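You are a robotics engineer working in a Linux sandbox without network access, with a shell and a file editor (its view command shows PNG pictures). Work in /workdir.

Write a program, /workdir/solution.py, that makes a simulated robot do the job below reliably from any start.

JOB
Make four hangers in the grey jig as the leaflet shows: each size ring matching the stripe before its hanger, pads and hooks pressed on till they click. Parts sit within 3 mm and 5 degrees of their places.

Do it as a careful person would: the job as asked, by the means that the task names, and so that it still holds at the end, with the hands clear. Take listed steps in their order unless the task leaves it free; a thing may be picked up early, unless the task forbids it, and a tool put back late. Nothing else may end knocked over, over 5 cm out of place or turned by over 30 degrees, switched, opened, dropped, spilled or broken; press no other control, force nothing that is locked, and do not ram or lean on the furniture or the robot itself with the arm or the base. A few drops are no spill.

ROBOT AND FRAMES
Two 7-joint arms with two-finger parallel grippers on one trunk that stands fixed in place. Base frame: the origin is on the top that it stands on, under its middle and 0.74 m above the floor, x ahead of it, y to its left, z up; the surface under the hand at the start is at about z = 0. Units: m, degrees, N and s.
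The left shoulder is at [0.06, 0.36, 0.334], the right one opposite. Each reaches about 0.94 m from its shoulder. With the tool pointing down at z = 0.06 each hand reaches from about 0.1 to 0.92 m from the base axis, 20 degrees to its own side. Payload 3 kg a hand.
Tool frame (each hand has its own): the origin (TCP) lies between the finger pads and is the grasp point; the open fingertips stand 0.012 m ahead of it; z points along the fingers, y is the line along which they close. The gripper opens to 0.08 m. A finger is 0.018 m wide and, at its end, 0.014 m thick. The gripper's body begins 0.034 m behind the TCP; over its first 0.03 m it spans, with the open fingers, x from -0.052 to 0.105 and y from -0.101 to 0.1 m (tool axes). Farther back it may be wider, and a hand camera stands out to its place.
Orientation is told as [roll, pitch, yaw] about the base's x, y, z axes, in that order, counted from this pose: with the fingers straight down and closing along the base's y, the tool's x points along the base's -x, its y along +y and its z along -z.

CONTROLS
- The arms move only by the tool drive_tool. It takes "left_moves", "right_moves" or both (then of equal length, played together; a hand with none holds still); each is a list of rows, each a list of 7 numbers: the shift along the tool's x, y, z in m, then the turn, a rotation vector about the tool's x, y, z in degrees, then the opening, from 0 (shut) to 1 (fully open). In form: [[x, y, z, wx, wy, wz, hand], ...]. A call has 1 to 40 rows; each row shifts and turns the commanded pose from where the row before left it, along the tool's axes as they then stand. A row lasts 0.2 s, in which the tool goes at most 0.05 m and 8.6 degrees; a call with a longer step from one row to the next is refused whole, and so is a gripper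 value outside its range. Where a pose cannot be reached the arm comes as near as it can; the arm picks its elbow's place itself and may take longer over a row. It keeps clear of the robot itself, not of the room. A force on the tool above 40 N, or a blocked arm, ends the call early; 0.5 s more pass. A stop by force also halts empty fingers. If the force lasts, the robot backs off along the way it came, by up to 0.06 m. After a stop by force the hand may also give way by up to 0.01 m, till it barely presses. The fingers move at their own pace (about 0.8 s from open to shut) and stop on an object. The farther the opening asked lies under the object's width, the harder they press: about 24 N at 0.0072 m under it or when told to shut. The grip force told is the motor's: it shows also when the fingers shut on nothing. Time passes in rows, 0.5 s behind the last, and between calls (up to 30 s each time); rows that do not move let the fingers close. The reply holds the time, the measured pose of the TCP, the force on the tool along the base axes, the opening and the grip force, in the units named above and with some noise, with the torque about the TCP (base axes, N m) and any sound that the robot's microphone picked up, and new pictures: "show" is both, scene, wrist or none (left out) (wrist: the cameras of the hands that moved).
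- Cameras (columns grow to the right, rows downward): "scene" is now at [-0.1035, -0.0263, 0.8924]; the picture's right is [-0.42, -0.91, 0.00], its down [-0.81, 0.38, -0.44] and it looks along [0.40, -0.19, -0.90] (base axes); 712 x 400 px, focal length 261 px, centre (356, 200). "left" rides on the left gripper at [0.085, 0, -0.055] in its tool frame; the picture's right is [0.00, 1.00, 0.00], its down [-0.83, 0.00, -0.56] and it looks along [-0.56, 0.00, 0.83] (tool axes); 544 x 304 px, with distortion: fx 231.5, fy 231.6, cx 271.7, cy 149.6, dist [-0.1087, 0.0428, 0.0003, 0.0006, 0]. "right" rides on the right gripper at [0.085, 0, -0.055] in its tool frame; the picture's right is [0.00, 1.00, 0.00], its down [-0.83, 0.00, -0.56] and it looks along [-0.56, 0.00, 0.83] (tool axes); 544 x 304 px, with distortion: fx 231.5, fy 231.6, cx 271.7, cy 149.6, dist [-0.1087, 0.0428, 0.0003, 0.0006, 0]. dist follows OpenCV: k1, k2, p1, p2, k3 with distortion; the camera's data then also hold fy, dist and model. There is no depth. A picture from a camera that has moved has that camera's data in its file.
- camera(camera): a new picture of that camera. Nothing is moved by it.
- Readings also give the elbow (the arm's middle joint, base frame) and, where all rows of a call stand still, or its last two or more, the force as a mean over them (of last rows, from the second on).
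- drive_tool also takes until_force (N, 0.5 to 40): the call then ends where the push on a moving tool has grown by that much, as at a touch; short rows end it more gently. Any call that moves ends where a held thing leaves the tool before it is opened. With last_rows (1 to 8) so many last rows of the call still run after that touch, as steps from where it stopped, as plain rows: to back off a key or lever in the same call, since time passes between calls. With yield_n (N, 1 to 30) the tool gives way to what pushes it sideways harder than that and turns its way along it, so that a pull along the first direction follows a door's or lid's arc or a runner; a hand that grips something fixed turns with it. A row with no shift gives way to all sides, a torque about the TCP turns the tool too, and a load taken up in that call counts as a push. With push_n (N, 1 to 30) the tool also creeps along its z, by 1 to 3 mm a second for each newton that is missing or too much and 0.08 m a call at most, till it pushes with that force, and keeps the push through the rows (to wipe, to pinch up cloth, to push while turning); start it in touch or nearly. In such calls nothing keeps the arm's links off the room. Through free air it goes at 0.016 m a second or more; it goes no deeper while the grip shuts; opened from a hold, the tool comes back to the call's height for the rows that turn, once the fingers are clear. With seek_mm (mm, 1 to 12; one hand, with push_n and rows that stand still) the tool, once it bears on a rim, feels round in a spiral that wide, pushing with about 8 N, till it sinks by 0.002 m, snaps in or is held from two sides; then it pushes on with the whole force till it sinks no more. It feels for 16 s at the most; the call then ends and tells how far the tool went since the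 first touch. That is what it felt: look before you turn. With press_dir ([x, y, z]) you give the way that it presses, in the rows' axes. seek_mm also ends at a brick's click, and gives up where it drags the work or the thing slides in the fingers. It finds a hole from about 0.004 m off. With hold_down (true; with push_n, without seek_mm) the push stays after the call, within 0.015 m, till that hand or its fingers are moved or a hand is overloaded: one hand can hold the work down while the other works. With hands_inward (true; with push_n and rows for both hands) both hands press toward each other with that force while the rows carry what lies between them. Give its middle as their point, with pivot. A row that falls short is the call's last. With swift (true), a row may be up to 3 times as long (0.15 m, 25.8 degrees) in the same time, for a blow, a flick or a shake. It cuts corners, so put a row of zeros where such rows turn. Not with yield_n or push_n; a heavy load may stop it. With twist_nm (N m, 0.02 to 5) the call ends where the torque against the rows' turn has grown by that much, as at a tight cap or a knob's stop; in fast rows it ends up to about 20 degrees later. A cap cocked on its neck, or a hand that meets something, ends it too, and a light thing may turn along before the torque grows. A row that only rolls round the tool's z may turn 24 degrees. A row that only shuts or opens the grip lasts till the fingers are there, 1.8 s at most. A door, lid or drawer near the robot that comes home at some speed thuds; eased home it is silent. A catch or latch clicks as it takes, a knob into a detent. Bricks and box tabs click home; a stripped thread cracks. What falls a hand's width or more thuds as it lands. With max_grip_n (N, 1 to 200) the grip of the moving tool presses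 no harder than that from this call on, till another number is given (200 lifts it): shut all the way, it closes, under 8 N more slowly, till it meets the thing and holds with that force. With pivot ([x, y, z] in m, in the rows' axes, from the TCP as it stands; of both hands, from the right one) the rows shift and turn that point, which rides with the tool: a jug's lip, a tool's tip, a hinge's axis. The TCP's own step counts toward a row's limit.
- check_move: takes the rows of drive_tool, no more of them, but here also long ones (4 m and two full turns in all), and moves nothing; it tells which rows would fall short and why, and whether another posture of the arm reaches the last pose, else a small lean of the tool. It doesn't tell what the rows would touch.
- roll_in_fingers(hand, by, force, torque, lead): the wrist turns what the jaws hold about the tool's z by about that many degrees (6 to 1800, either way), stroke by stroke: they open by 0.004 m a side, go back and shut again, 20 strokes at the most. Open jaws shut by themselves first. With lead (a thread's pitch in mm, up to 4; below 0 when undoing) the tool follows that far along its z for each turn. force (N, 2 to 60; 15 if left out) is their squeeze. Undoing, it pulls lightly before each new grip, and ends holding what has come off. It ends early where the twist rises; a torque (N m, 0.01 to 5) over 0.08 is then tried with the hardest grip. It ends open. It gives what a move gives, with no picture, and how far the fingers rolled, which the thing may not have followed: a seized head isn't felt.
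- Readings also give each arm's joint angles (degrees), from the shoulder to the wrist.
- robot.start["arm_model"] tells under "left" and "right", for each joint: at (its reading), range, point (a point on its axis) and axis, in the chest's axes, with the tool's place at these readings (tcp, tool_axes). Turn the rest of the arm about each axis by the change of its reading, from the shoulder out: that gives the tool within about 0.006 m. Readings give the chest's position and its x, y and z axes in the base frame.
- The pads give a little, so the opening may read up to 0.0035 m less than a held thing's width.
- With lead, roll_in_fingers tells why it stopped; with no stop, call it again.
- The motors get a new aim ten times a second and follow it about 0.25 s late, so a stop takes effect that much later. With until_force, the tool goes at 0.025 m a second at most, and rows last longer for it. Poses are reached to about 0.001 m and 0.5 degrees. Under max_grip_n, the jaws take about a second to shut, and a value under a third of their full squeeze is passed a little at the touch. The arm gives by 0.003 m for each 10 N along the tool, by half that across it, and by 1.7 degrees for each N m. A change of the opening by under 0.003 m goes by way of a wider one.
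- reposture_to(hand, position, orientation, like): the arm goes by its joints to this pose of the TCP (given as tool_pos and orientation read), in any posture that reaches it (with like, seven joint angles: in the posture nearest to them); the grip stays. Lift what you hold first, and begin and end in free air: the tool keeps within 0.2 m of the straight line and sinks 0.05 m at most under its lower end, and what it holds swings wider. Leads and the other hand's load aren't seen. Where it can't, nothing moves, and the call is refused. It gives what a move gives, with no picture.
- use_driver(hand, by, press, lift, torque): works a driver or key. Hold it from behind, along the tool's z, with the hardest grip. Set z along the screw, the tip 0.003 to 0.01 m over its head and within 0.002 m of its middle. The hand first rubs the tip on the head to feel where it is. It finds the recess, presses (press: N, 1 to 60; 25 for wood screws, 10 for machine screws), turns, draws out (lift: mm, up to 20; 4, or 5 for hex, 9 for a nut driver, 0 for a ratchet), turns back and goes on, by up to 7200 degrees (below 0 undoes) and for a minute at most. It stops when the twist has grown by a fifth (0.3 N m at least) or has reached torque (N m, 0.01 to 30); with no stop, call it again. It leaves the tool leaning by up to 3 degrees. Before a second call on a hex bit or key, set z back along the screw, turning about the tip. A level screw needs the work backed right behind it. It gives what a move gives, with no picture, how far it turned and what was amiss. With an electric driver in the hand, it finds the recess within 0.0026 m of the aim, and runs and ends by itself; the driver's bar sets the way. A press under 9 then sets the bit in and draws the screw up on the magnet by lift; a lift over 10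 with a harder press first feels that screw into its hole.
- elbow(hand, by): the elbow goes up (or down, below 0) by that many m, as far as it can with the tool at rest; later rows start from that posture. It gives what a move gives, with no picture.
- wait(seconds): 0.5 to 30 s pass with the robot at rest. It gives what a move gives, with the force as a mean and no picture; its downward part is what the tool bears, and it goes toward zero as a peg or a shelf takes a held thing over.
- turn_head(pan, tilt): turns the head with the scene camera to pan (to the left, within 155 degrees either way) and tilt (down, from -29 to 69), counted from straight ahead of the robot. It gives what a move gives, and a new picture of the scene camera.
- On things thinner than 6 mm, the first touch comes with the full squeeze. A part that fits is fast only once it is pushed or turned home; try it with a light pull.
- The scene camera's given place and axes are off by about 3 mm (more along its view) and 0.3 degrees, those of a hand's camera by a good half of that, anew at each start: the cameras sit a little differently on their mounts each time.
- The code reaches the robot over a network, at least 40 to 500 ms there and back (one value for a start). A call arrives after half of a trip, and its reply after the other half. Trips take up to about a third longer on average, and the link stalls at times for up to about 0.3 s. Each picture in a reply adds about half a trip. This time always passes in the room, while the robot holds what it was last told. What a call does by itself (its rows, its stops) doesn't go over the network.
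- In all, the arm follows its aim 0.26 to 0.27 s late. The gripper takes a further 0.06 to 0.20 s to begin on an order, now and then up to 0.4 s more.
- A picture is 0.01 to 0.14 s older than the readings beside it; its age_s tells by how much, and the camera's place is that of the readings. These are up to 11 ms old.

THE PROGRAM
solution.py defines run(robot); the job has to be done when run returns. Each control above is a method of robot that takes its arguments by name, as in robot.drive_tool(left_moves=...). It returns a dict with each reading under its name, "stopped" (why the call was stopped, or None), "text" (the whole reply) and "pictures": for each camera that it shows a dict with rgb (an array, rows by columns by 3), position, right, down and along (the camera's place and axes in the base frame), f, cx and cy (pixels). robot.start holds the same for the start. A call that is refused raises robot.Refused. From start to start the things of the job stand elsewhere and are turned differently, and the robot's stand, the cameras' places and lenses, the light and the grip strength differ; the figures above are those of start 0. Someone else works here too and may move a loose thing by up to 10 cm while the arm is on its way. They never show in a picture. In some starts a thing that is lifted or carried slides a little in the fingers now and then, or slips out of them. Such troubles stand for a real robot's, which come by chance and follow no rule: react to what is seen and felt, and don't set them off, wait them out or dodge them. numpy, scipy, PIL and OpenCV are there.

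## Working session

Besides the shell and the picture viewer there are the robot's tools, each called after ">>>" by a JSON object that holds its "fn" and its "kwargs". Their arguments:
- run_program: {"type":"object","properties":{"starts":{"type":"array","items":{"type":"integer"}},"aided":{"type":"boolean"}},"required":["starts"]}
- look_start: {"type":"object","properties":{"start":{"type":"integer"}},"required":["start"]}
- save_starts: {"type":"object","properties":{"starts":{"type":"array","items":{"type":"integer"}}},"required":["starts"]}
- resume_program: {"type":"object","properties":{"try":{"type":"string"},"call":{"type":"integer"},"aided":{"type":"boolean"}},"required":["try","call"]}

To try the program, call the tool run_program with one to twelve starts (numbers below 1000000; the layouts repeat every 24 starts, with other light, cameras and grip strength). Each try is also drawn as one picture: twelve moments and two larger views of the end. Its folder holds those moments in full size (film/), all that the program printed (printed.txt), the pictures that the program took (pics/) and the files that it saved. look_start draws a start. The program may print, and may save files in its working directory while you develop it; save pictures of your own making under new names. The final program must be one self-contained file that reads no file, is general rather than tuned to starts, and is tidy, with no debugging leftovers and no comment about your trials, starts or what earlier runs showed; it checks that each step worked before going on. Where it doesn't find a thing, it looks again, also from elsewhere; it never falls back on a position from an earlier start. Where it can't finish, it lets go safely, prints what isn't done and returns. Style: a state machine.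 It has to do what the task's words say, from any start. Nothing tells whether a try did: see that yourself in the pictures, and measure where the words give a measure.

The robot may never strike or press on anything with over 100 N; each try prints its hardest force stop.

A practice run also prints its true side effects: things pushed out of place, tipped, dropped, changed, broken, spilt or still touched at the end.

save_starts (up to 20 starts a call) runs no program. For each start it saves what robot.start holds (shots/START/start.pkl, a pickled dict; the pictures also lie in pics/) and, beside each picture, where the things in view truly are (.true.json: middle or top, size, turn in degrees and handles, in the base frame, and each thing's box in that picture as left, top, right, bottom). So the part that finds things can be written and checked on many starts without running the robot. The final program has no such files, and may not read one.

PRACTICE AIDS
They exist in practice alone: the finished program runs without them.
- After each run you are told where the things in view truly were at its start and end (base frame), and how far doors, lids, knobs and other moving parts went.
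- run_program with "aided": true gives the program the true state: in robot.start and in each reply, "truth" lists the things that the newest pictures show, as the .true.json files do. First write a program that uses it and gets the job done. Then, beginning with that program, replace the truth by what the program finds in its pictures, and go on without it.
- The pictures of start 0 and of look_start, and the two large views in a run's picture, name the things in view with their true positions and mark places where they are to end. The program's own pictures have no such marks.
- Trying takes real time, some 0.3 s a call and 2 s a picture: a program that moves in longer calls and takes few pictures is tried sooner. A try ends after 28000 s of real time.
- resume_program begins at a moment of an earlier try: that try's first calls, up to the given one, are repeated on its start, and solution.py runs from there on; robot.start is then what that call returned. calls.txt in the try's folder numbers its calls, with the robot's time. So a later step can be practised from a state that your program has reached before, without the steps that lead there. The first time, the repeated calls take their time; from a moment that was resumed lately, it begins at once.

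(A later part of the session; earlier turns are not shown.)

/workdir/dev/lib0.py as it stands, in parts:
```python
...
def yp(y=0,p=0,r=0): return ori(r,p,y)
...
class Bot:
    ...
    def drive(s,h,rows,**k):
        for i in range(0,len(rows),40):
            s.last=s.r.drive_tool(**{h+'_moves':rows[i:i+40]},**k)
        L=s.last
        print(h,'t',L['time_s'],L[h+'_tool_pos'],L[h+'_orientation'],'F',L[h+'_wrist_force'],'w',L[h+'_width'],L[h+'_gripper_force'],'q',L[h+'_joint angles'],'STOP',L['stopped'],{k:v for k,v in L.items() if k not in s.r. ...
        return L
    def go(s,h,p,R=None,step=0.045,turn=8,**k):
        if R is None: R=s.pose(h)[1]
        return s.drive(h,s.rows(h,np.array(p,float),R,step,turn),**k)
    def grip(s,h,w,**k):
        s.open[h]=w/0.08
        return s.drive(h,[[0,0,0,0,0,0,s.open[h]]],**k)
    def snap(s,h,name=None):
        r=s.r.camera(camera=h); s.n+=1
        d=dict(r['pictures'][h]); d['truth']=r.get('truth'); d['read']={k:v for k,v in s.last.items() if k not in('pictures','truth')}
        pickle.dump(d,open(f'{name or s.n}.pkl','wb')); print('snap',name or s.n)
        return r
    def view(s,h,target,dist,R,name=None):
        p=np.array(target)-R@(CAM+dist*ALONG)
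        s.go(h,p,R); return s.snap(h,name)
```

View /workdir/v/a.png

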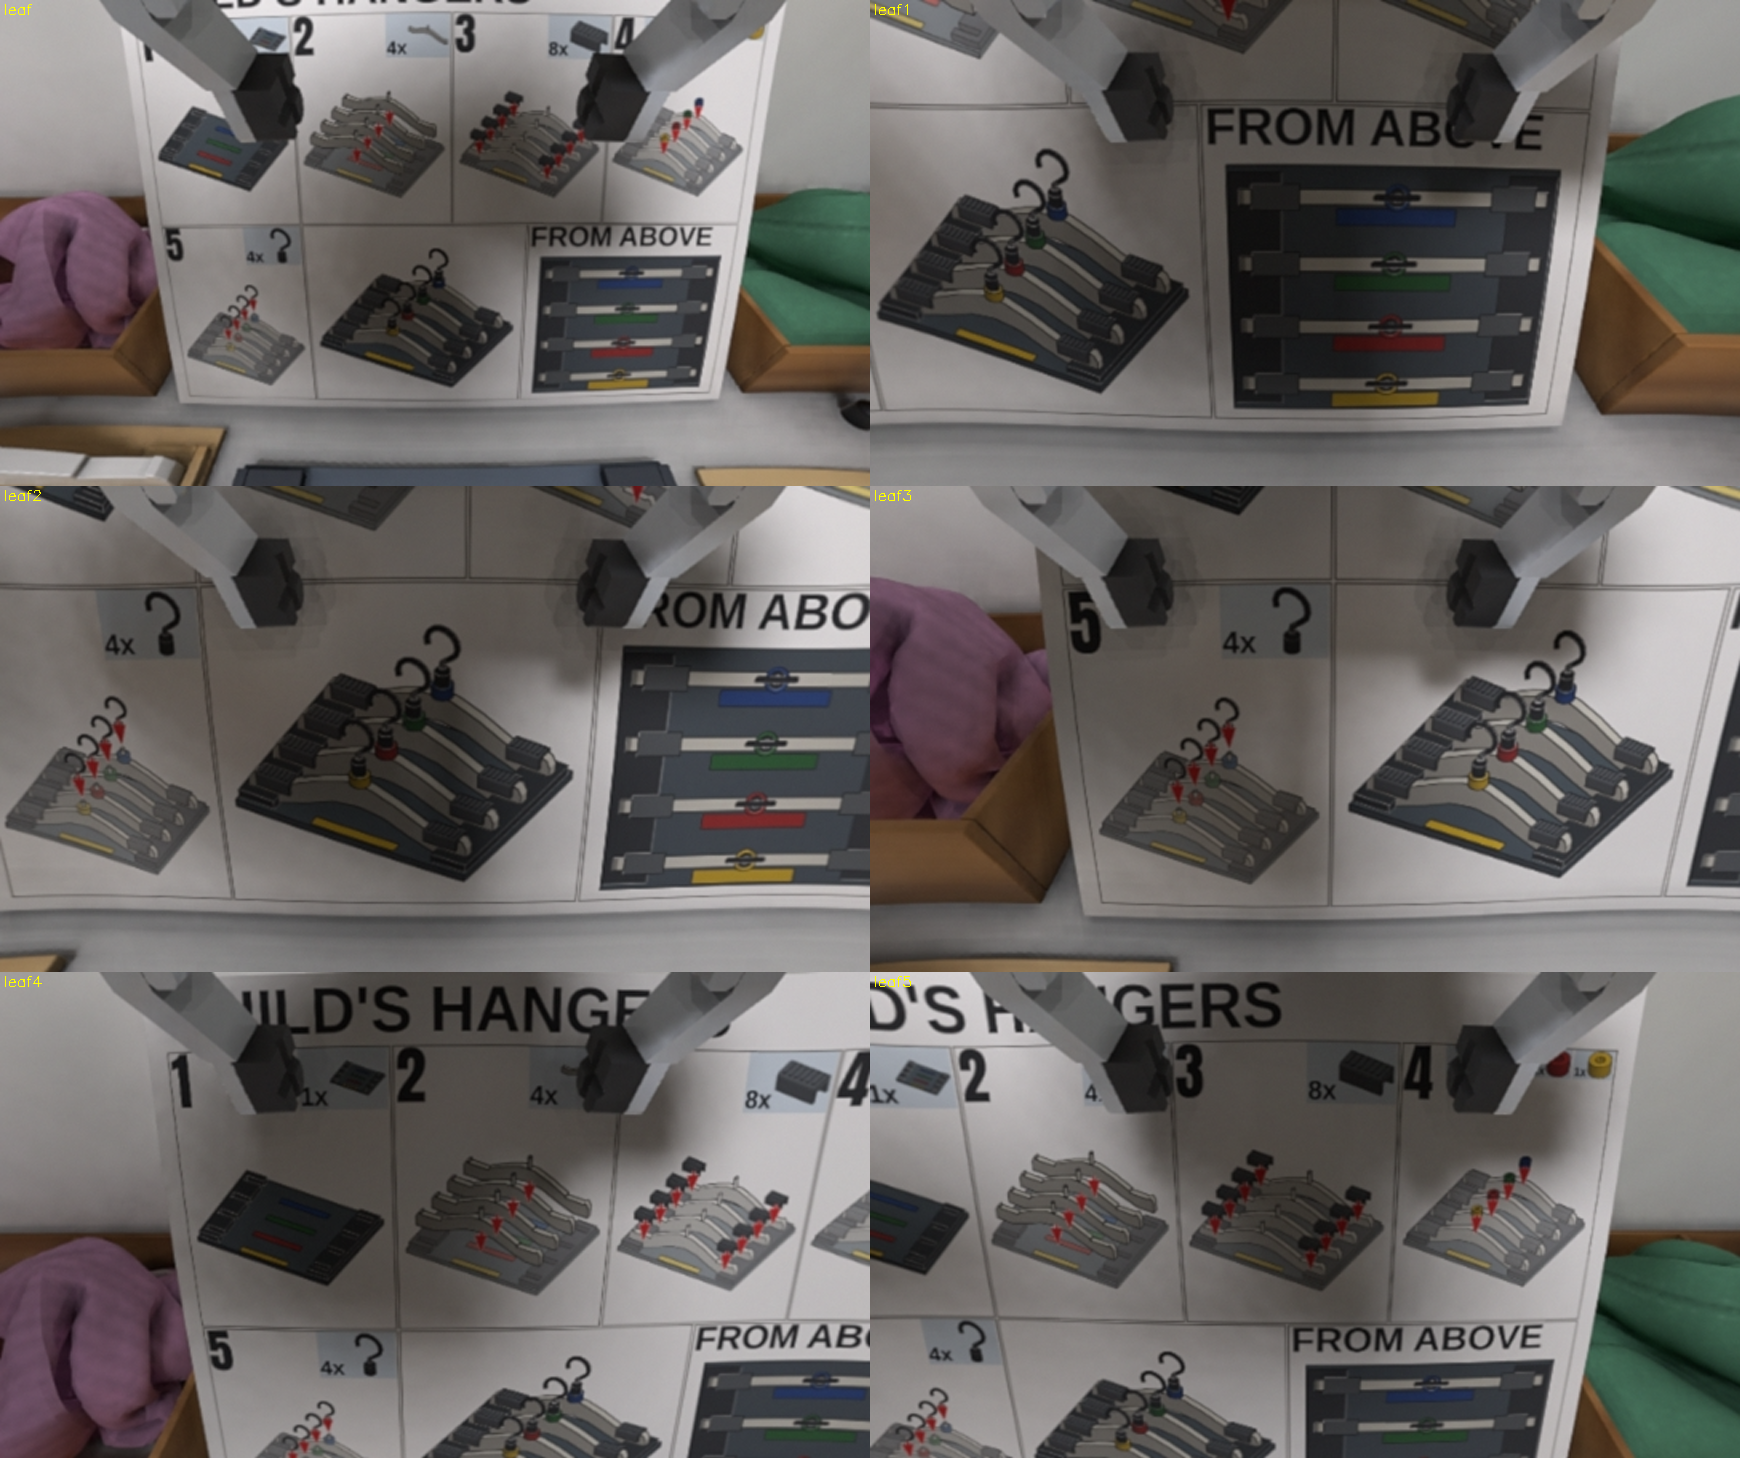

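View /workdir/v/b.png

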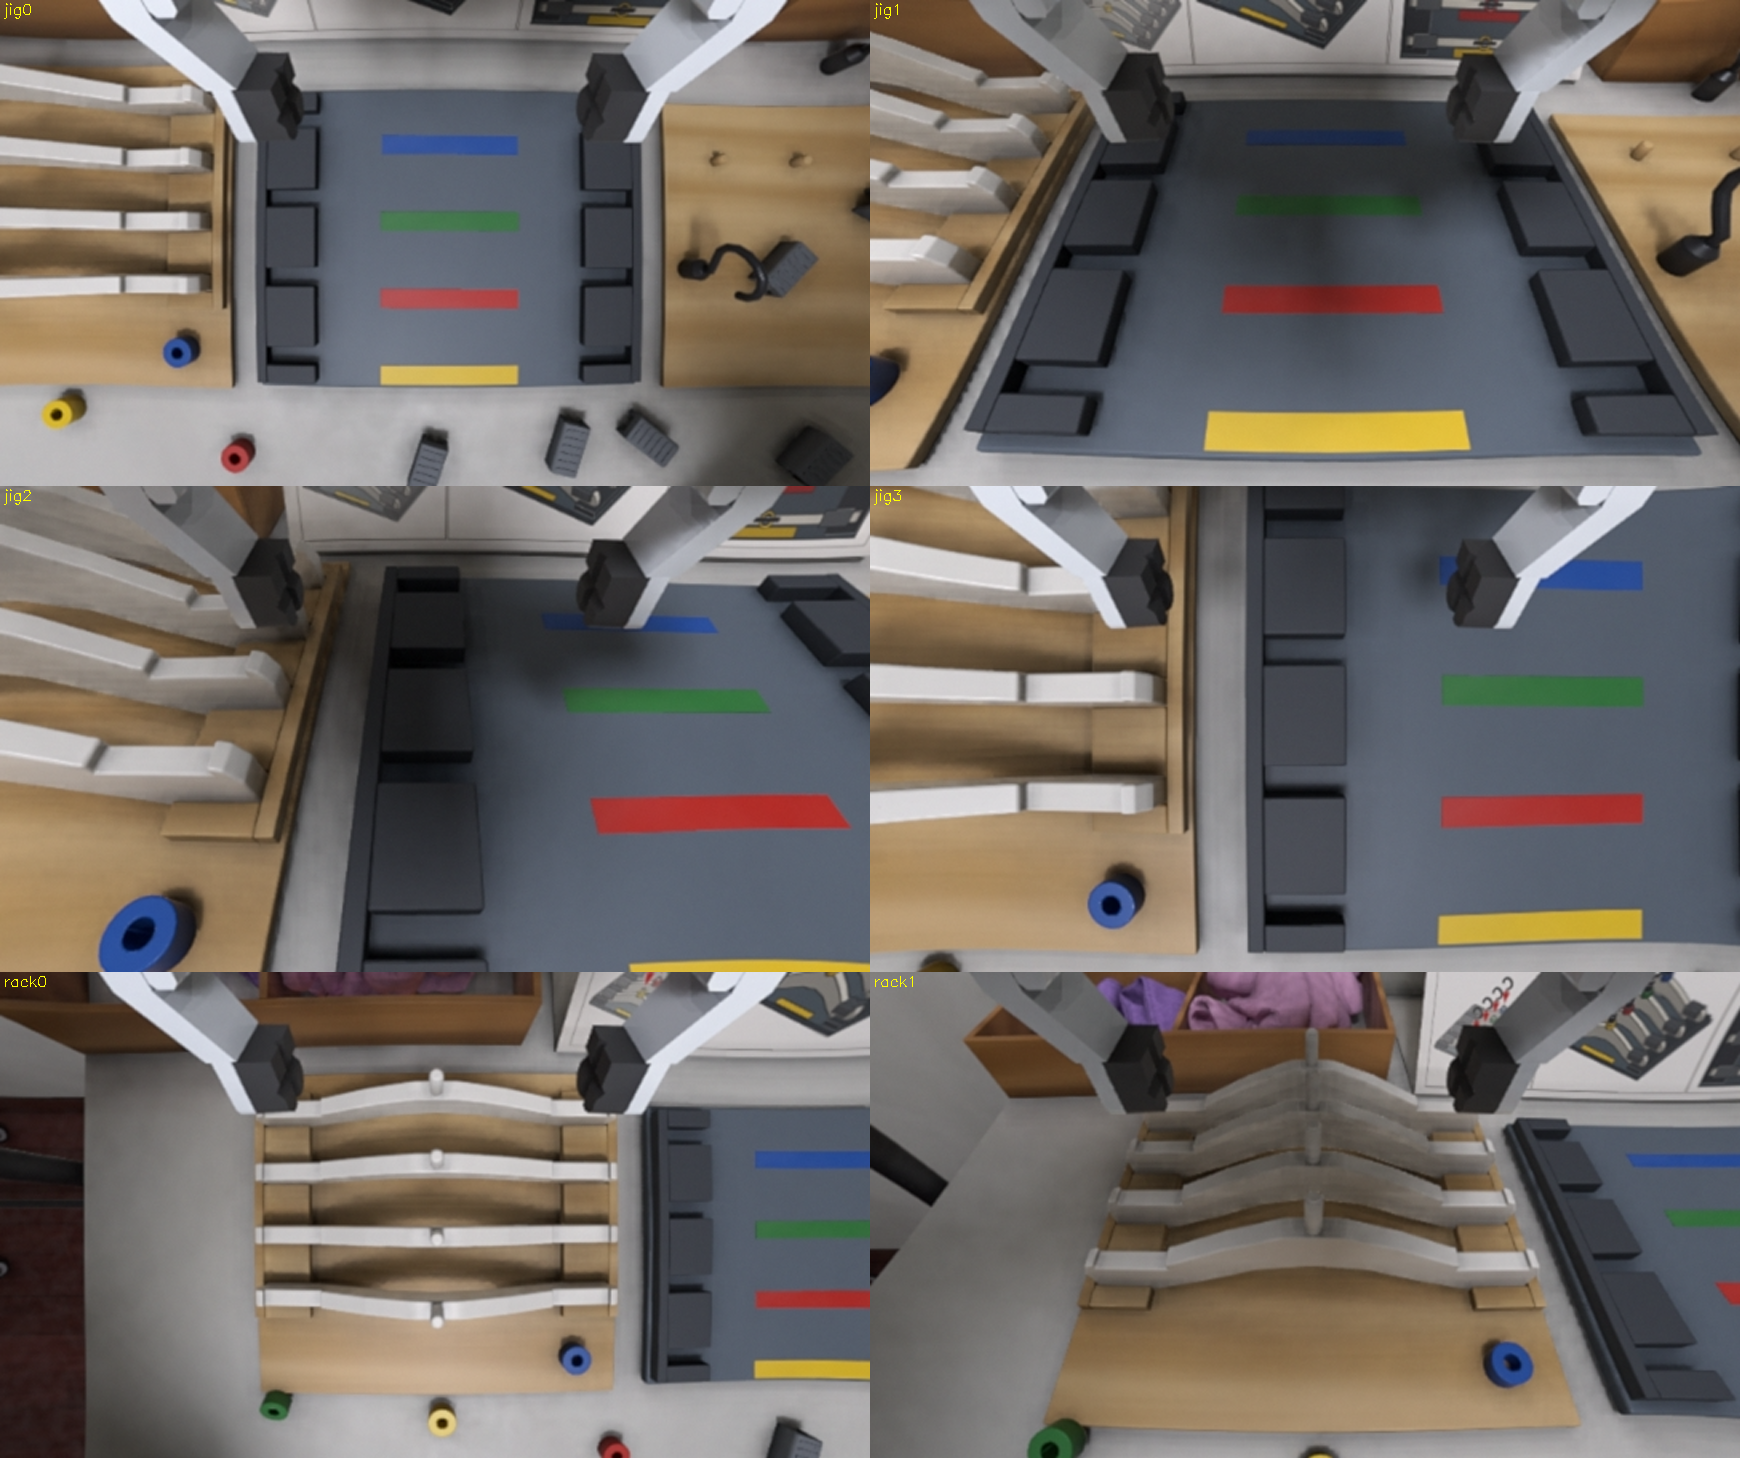

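View /workdir/v/c.png

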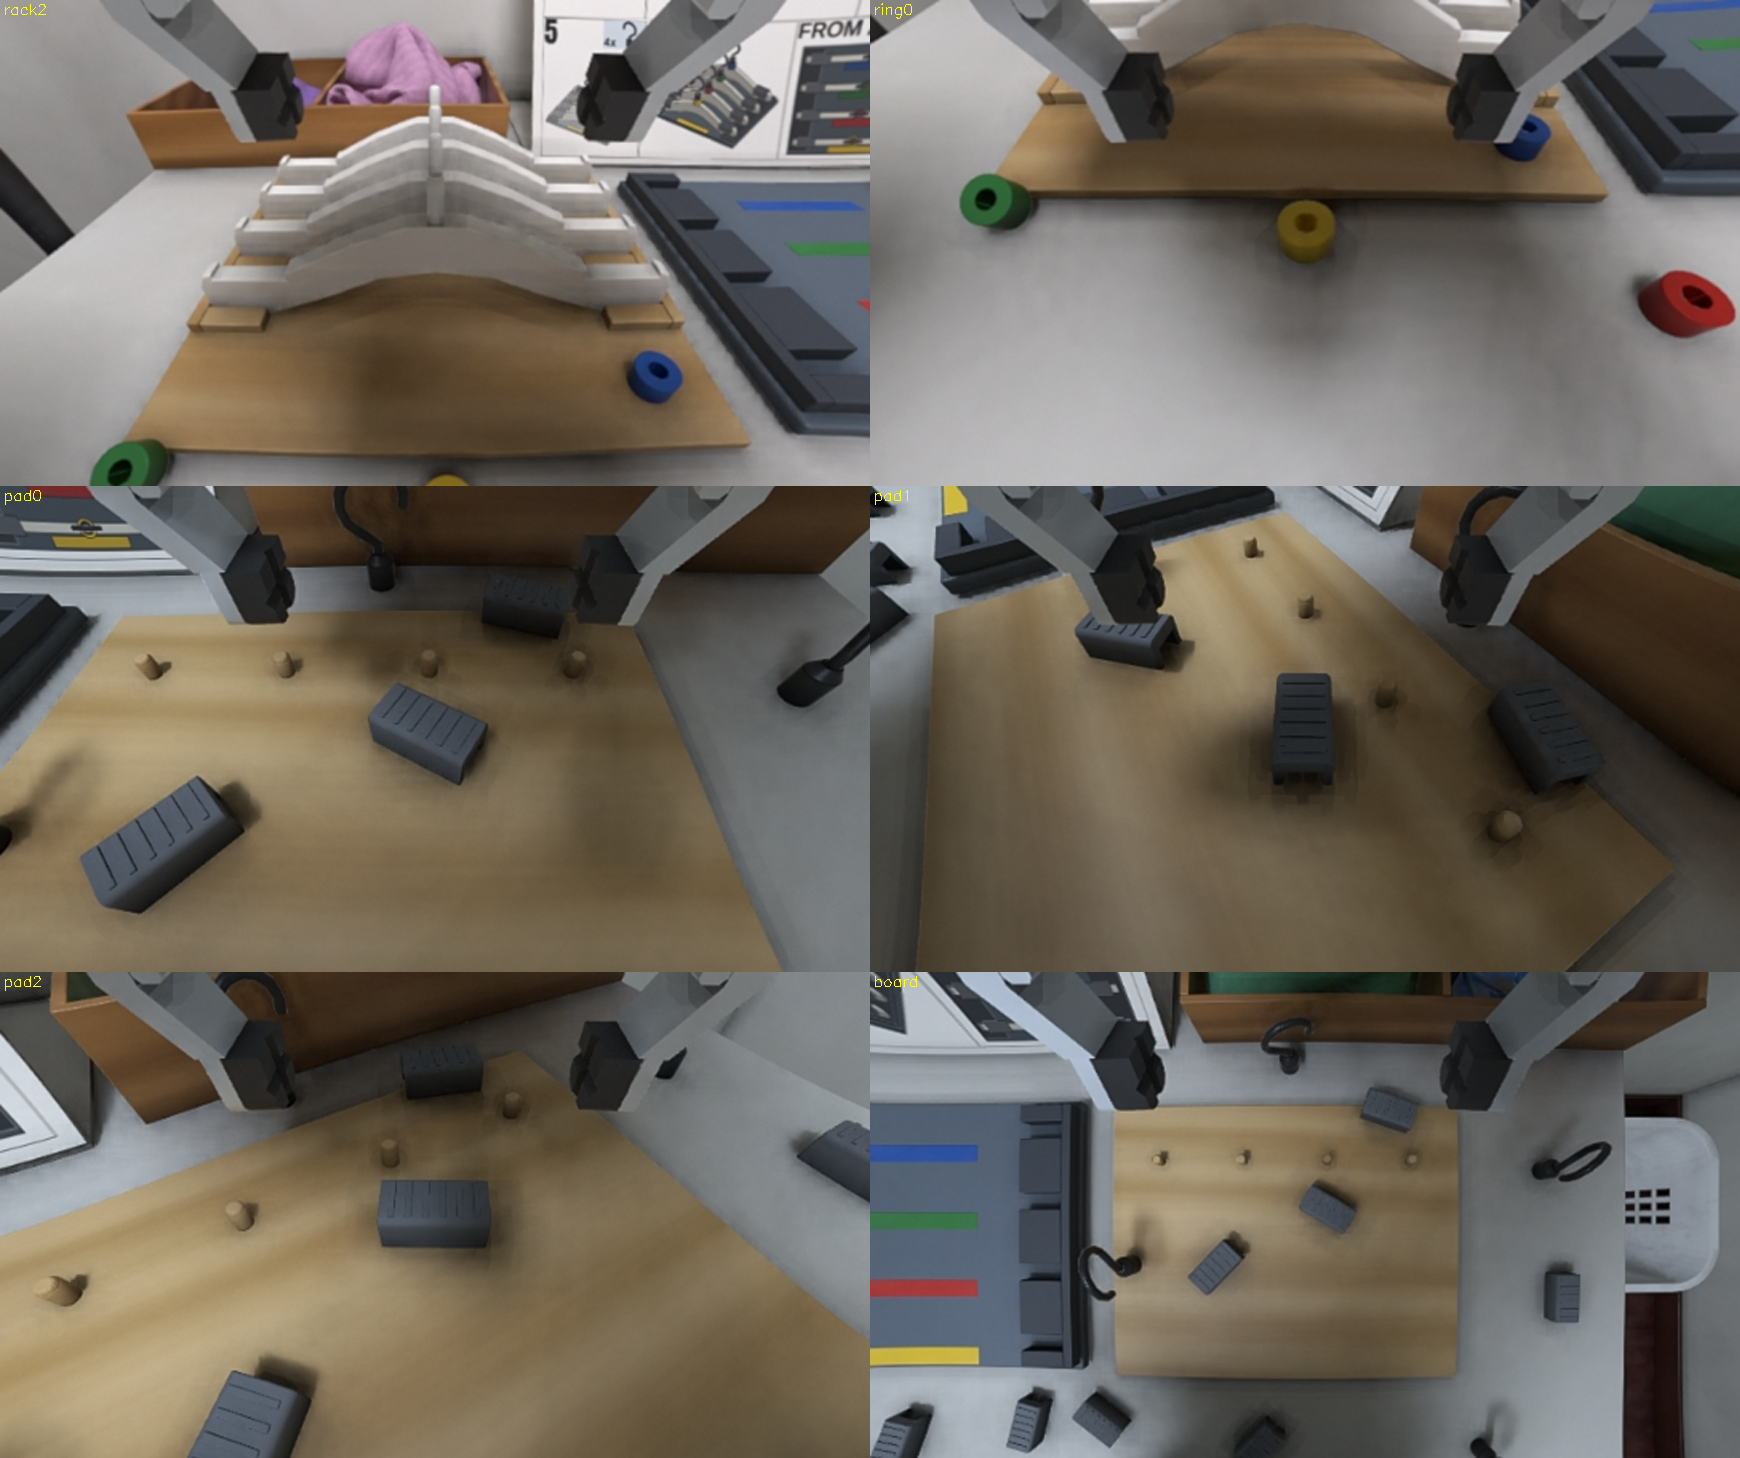

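View /workdir/v/d.png

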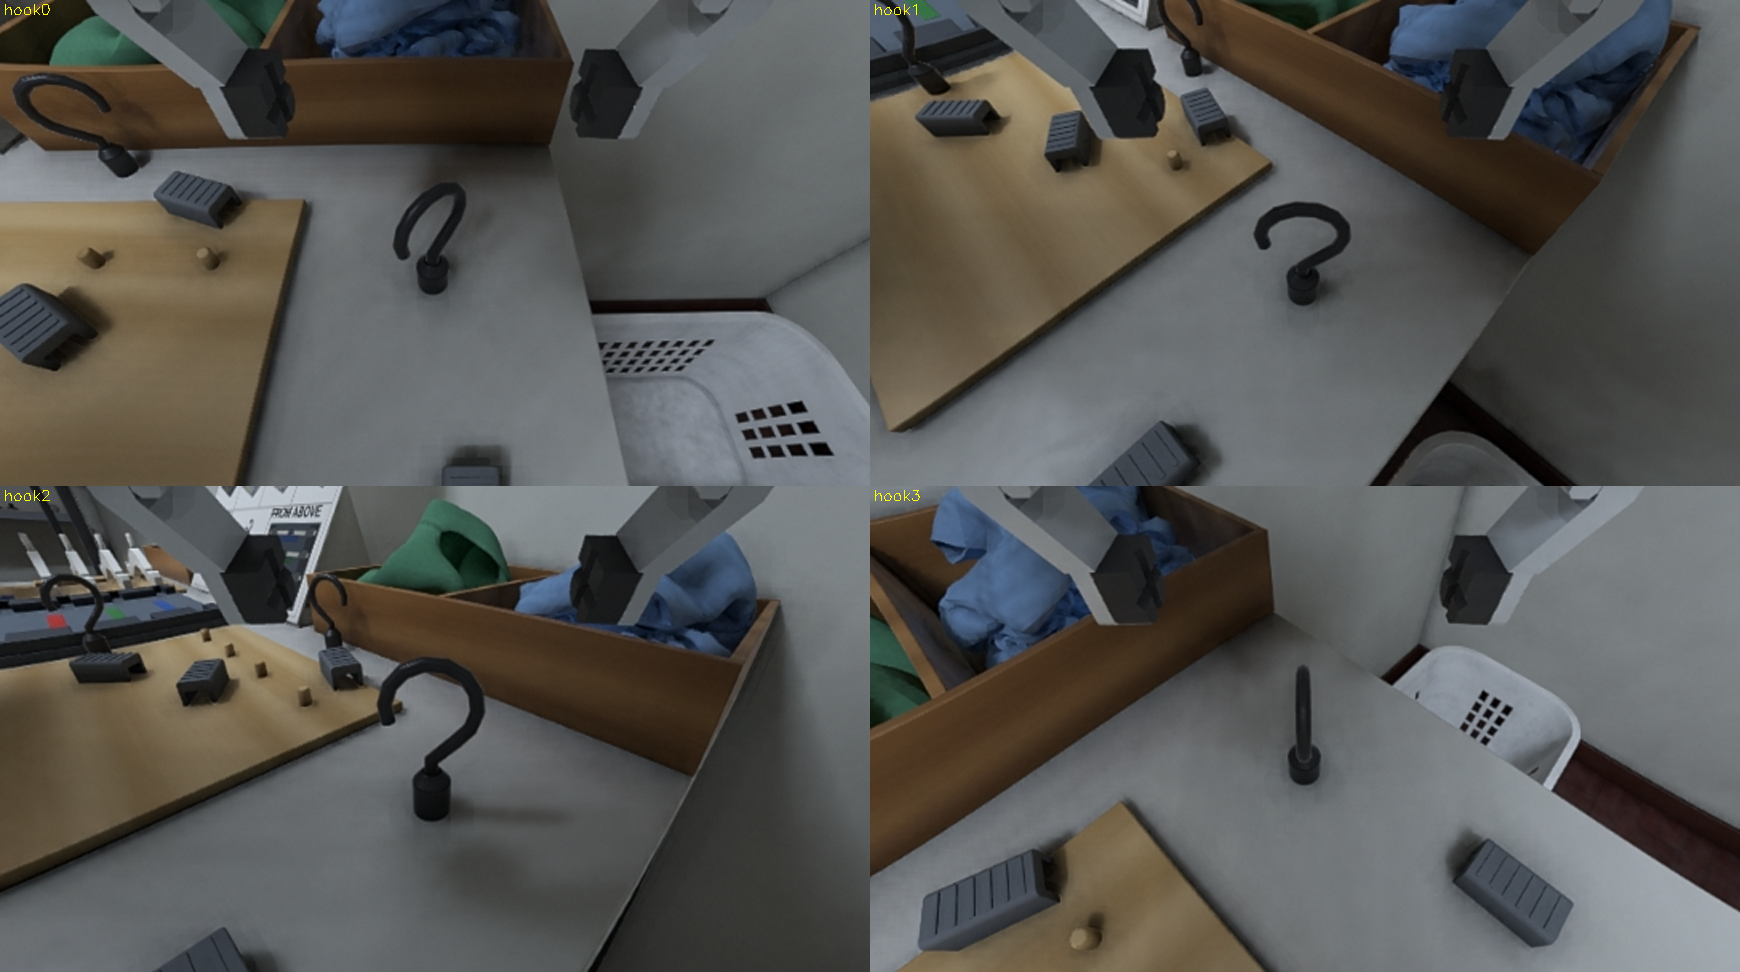

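```bash
cd /workdir; cat > dev/e2.py <<'E'
def run(robot):
    import time,os
    print(os.cpu_count())
    t=time.time(); a=np.random.rand(1000,1000); a@a; print('mm',time.time()-t)
    b=Bot(robot)
    J=[.35,.05,.008]
    b.go('right',[.40,-.4,.25],yp())
    b.go('left',[.35,.1,.3],yp())
    for h in('left','right'):
        for i,(y,p,d) in enumerate([(0,34,.3),(0,0,.22),(90,0,.22),(90,30,.22),(-70,0,.22),(-70,30,.25),(0,20,.17)]):
            b.view(h,J,d,yp(y,p),f'{h}{i}')
        if h=='left':
            b.go(h,[.35,.05,.1],yp())
            for i in range(2): b.drive(h,[[0,0,0,0,0,0,1]])
            for i in range(8): b.drive(h,[[0.0003,0,0,0,0,0,1]])
            for i in range(8): b.drive(h,[[-0.0003,0,0,0,0,0,1]])
            for i in range(6): b.drive(h,[[0,0.0003,0,0,0,0,1]])
            for i in range(6): b.drive(h,[[0,-0.0003,0,0,0,0,1]])
            print(robot.wait(seconds=2)['text'])
            for i in range(5): b.go(h,[.35,.05,.1],yp())
            for w in (0.04,0.02,0.0): b.grip(h,w); b.snap(h,f'w{int(w*1000)}')
            b.grip(h,.08)
            b.go(h,[.35,.05,.2],yp())
            b.go('left',[.42,.4,.25],yp())
    b.go('right',[.33,-.25,.3],yp(90,-56))
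    b.go('left',[.33,.1,.25],yp(0)); b.snap('right','g0')
    b.go('left',[.33,.0,.25],yp(0)); b.snap('right','g1')
    b.go('left',[.33,-.03,.25],yp(90)); b.snap('right','g2')
    b.go('left',[.33,-.03,.25],yp(180)); b.snap('right','g3')
    b.go('left',[.33,-.03,.25],yp(260)); b.snap('right','g4')
    b.go('left',[.33,-.03,.35],yp(180)); b.snap('right','g5')
    b.go('left',[.33,-.03,.35],yp(90)); b.grip('left',.02); b.snap('right','g6')
    r=robot.check_move(left_moves=[[0,0,.1,0,0,0,1],[0.8,0,0,0,0,0,1]]); print(r)
    r=robot.check_move(left_moves=[[0,0,.1,0,0,0,1]]); print(r)
E
cat dev/lib0.py dev/e2.py > solution.py
```

```text
(no output)
```

>>> {"fn": "run_program", "kwargs": {"starts": [5], "aided": true}}

```text
start 5: the program ran to its end; ended at 131 s after 94 calls; force stops 0; side effects: none; picture: runs/005_start5/film.png
truly, at the start (base frame, m): white hanger body middle [0.302, 0.345, 0.051], turned -90.0 degrees; yellow size ring middle [0.487, 0.355, 0.01], turned -90.0 degrees; white hanger body middle [0.346, 0.345, 0.051], turned -90.0 degrees; white hanger body middle [0.39, 0.345, 0.051], turned -90.0 degrees; white hanger body middle [0.434, 0.345, 0.051], turned -90.0 degrees; blue size ring middle [0.243, 0.243, 0.014], turned 93.0 degrees; grey shoulder pad middle [0.359, -0.193, 0.017], turned 66.0 degrees; grey shoulder pad middle [0.281, -0.475, 0.009], turned 37.0 degrees; black swivel hook middle [0.083, -0.04, 0.035], turned 130.0 degrees; grey shoulder pad middle [0.25, -0.338, 0.017], turned -3.0 degrees; grey shoulder pad middle [0.15, -0.164, 0.009], turned 52.0 degrees; black swivel hook middle [0.467, -0.233, 0.035], turned -28.0 degrees; grey shoulder pad middle [0.35, -0.323, 0.017], turned -10.0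 degrees; black swivel hook middle [0.425, -0.476, 0.035], turned -53.0 degrees; grey shoulder pad middle [0.338, -0.384, 0.017], turned -110.0 degrees; grey shoulder pad middle [0.202, -0.259, 0.012], turned 66.0 degrees
truly, at the end (base frame, m): white hanger body middle [0.302, 0.345, 0.051], turned -90.0 degrees; yellow size ring middle [0.487, 0.355, 0.01], turned -90.0 degrees; white hanger body middle [0.346, 0.345, 0.051], turned -90.0 degrees; red size ring middle [0.176, 0.392, 0.006], turned -160.0 degrees; white hanger body middle [0.39, 0.345, 0.051], turned -90.0 degrees; white hanger body middle [0.434, 0.345, 0.051], turned -90.0 degrees; blue size ring middle [0.243, 0.243, 0.014], turned 93.0 degrees; grey shoulder pad middle [0.359, -0.193, 0.017], turned 66.0 degrees; grey shoulder pad middle [0.281, -0.475, 0.009], turned 37.0 degrees; black swivel hook middle [0.083, -0.04, 0.035], turned 130.0 degrees; grey shoulder pad middle [0.25, -0.338, 0.017], turned -3.0 degrees; grey shoulder pad middle [0.15, -0.164, 0.009], turned 52.0 degrees; black swivel hook middle [0.467, -0.233, 0.035], turned -28.0 degrees; grey shoulder pad middle [0.35, -0.323, 0.017], turned -10.0 degrees; grey shoulder pad middle [0.338, -0.384, 0.017], turned -110.0 degrees; grey shoulder pad middle [0.202, -0.259, 0.012], turned 66.0 degrees
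, 0.026]}], 'pictures': {}}
{'stopped': None, 'text': 'every row is in reach', 'every row is in reach': '', 'truth': [{'name': 'white hanger body', 'centre': [0.302, 0.345, 0.051], 'size': [0.26, 0.012, 0.086], 'yaw': -90.0, 'tilt': 0, 'foot_top_z': [0.008, 0.094]}, {'name': 'yellow size ring', 'centre': [0.487, 0.355, 0.01], 'size': [0.022, 0.022, 0.012], 'yaw': -90.0, 'tilt': 90, 'foot_top_z': [-0.004, 0.025]}, {'name': 'white hanger body', 'centre': [0.346, 0.345, 0.051], 'size': [0.26, 0.012, 0.086], 'yaw': -90.0, 'tilt': 0, 'foot_top_z': [0.008, 0.094]}, {'name': 'red size ring', 'centre': [0.176, 0.392, 0.006], 'size': [0.022, 0.022, 0.012], 'yaw': -160.0, 'tilt': 0, 'foot_top_z': [0.0, 0.012]}, {'name': 'white hanger body', 'centre': [0.39, 0.345, 0.051], 'size': [0.26, 0.012, 0.086], 'yaw': -90.0, 'tilt': 0, 'foot_top_z': [0.008, 0.094]}, {'name': 'white hanger body', 'centre': [0.434, 0.345, 0.051], 'size': [0.26, 0.012, 0.086], 'yaw': -90.0, 'tilt': 0, 'foot_top_z': [0.008, 0.094]}, {'name': 'blue size ring', 'centre': [0.243, 0.243, 0.014], 'size': [0.022, 0.022, 0.012], 'yaw': 93.0, 'tilt': 0, 'foot_top_z': [0.008, 0.02]}, {'name': 'grey shoulder pad', 'centre': [0.359, -0.193, 0.017], 'size': [0.04, 0.021, 0.018], 'yaw': 66.0, 'tilt': 0, 'foot_top_z': [0.008, 0.026]}, {'name': 'grey shoulder pad', 'centre': [0.281, -0.475, 0.009], 'size': [0.04, 0.021, 0.018], 'yaw': 37.0, 'tilt': 0, 'foot_top_z': [0.0, 0.018]}, {'name': 'black swivel hook', 'centre': [0.083, -0.04, 0.035], 'size': [0.041, 0.016, 0.07], 'yaw': 130.0, 'tilt': 0, 'foot_top_z': [0.0, 0.07]}, {'name': 'grey shoulder pad', 'centre': [0.25, -0.338, 0.017], 'size': [0.04, 0.021, 0.018], 'yaw': -3.0, 'tilt': 0, 'foot_top_z': [0.008, 0.026]}, {'name': 'grey shoulder pad', 'centre': [0.15, -0.164, 0.009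], 'size': [0.04, 0.021, 0.018], 'yaw': 52.0, 'tilt': 0, 'foot_top_z': [0.0, 0.018]}, {'name': 'black swivel hook', 'centre': [0.467, -0.233, 0.035], 'size': [0.041, 0.016, 0.07], 'yaw': -28.0, 'tilt': 0, 'foot_top_z': [0.0, 0.07]}, {'name': 'grey shoulder pad', 'centre': [0.35, -0.323, 0.017], 'size': [0.04, 0.021, 0.018], 'yaw': -10.0, 'tilt': 0, 'foot_top_z': [0.008, 0.026]}, {'name': 'black swivel hook', 'centre': [0.425, -0.476, 0.035], 'size': [0.041, 0.016, 0.07], 'yaw': -53.0, 'tilt': 0, 'foot_top_z': [0.0, 0.07]}, {'name': 'grey shoulder pad', 'centre': [0.338, -0.384, 0.017], 'size': [0.04, 0.021, 0.018], 'yaw': -110.0, 'tilt': 0, 'foot_top_z': [0.008, 0.026]}], 'pictures': {}}
```

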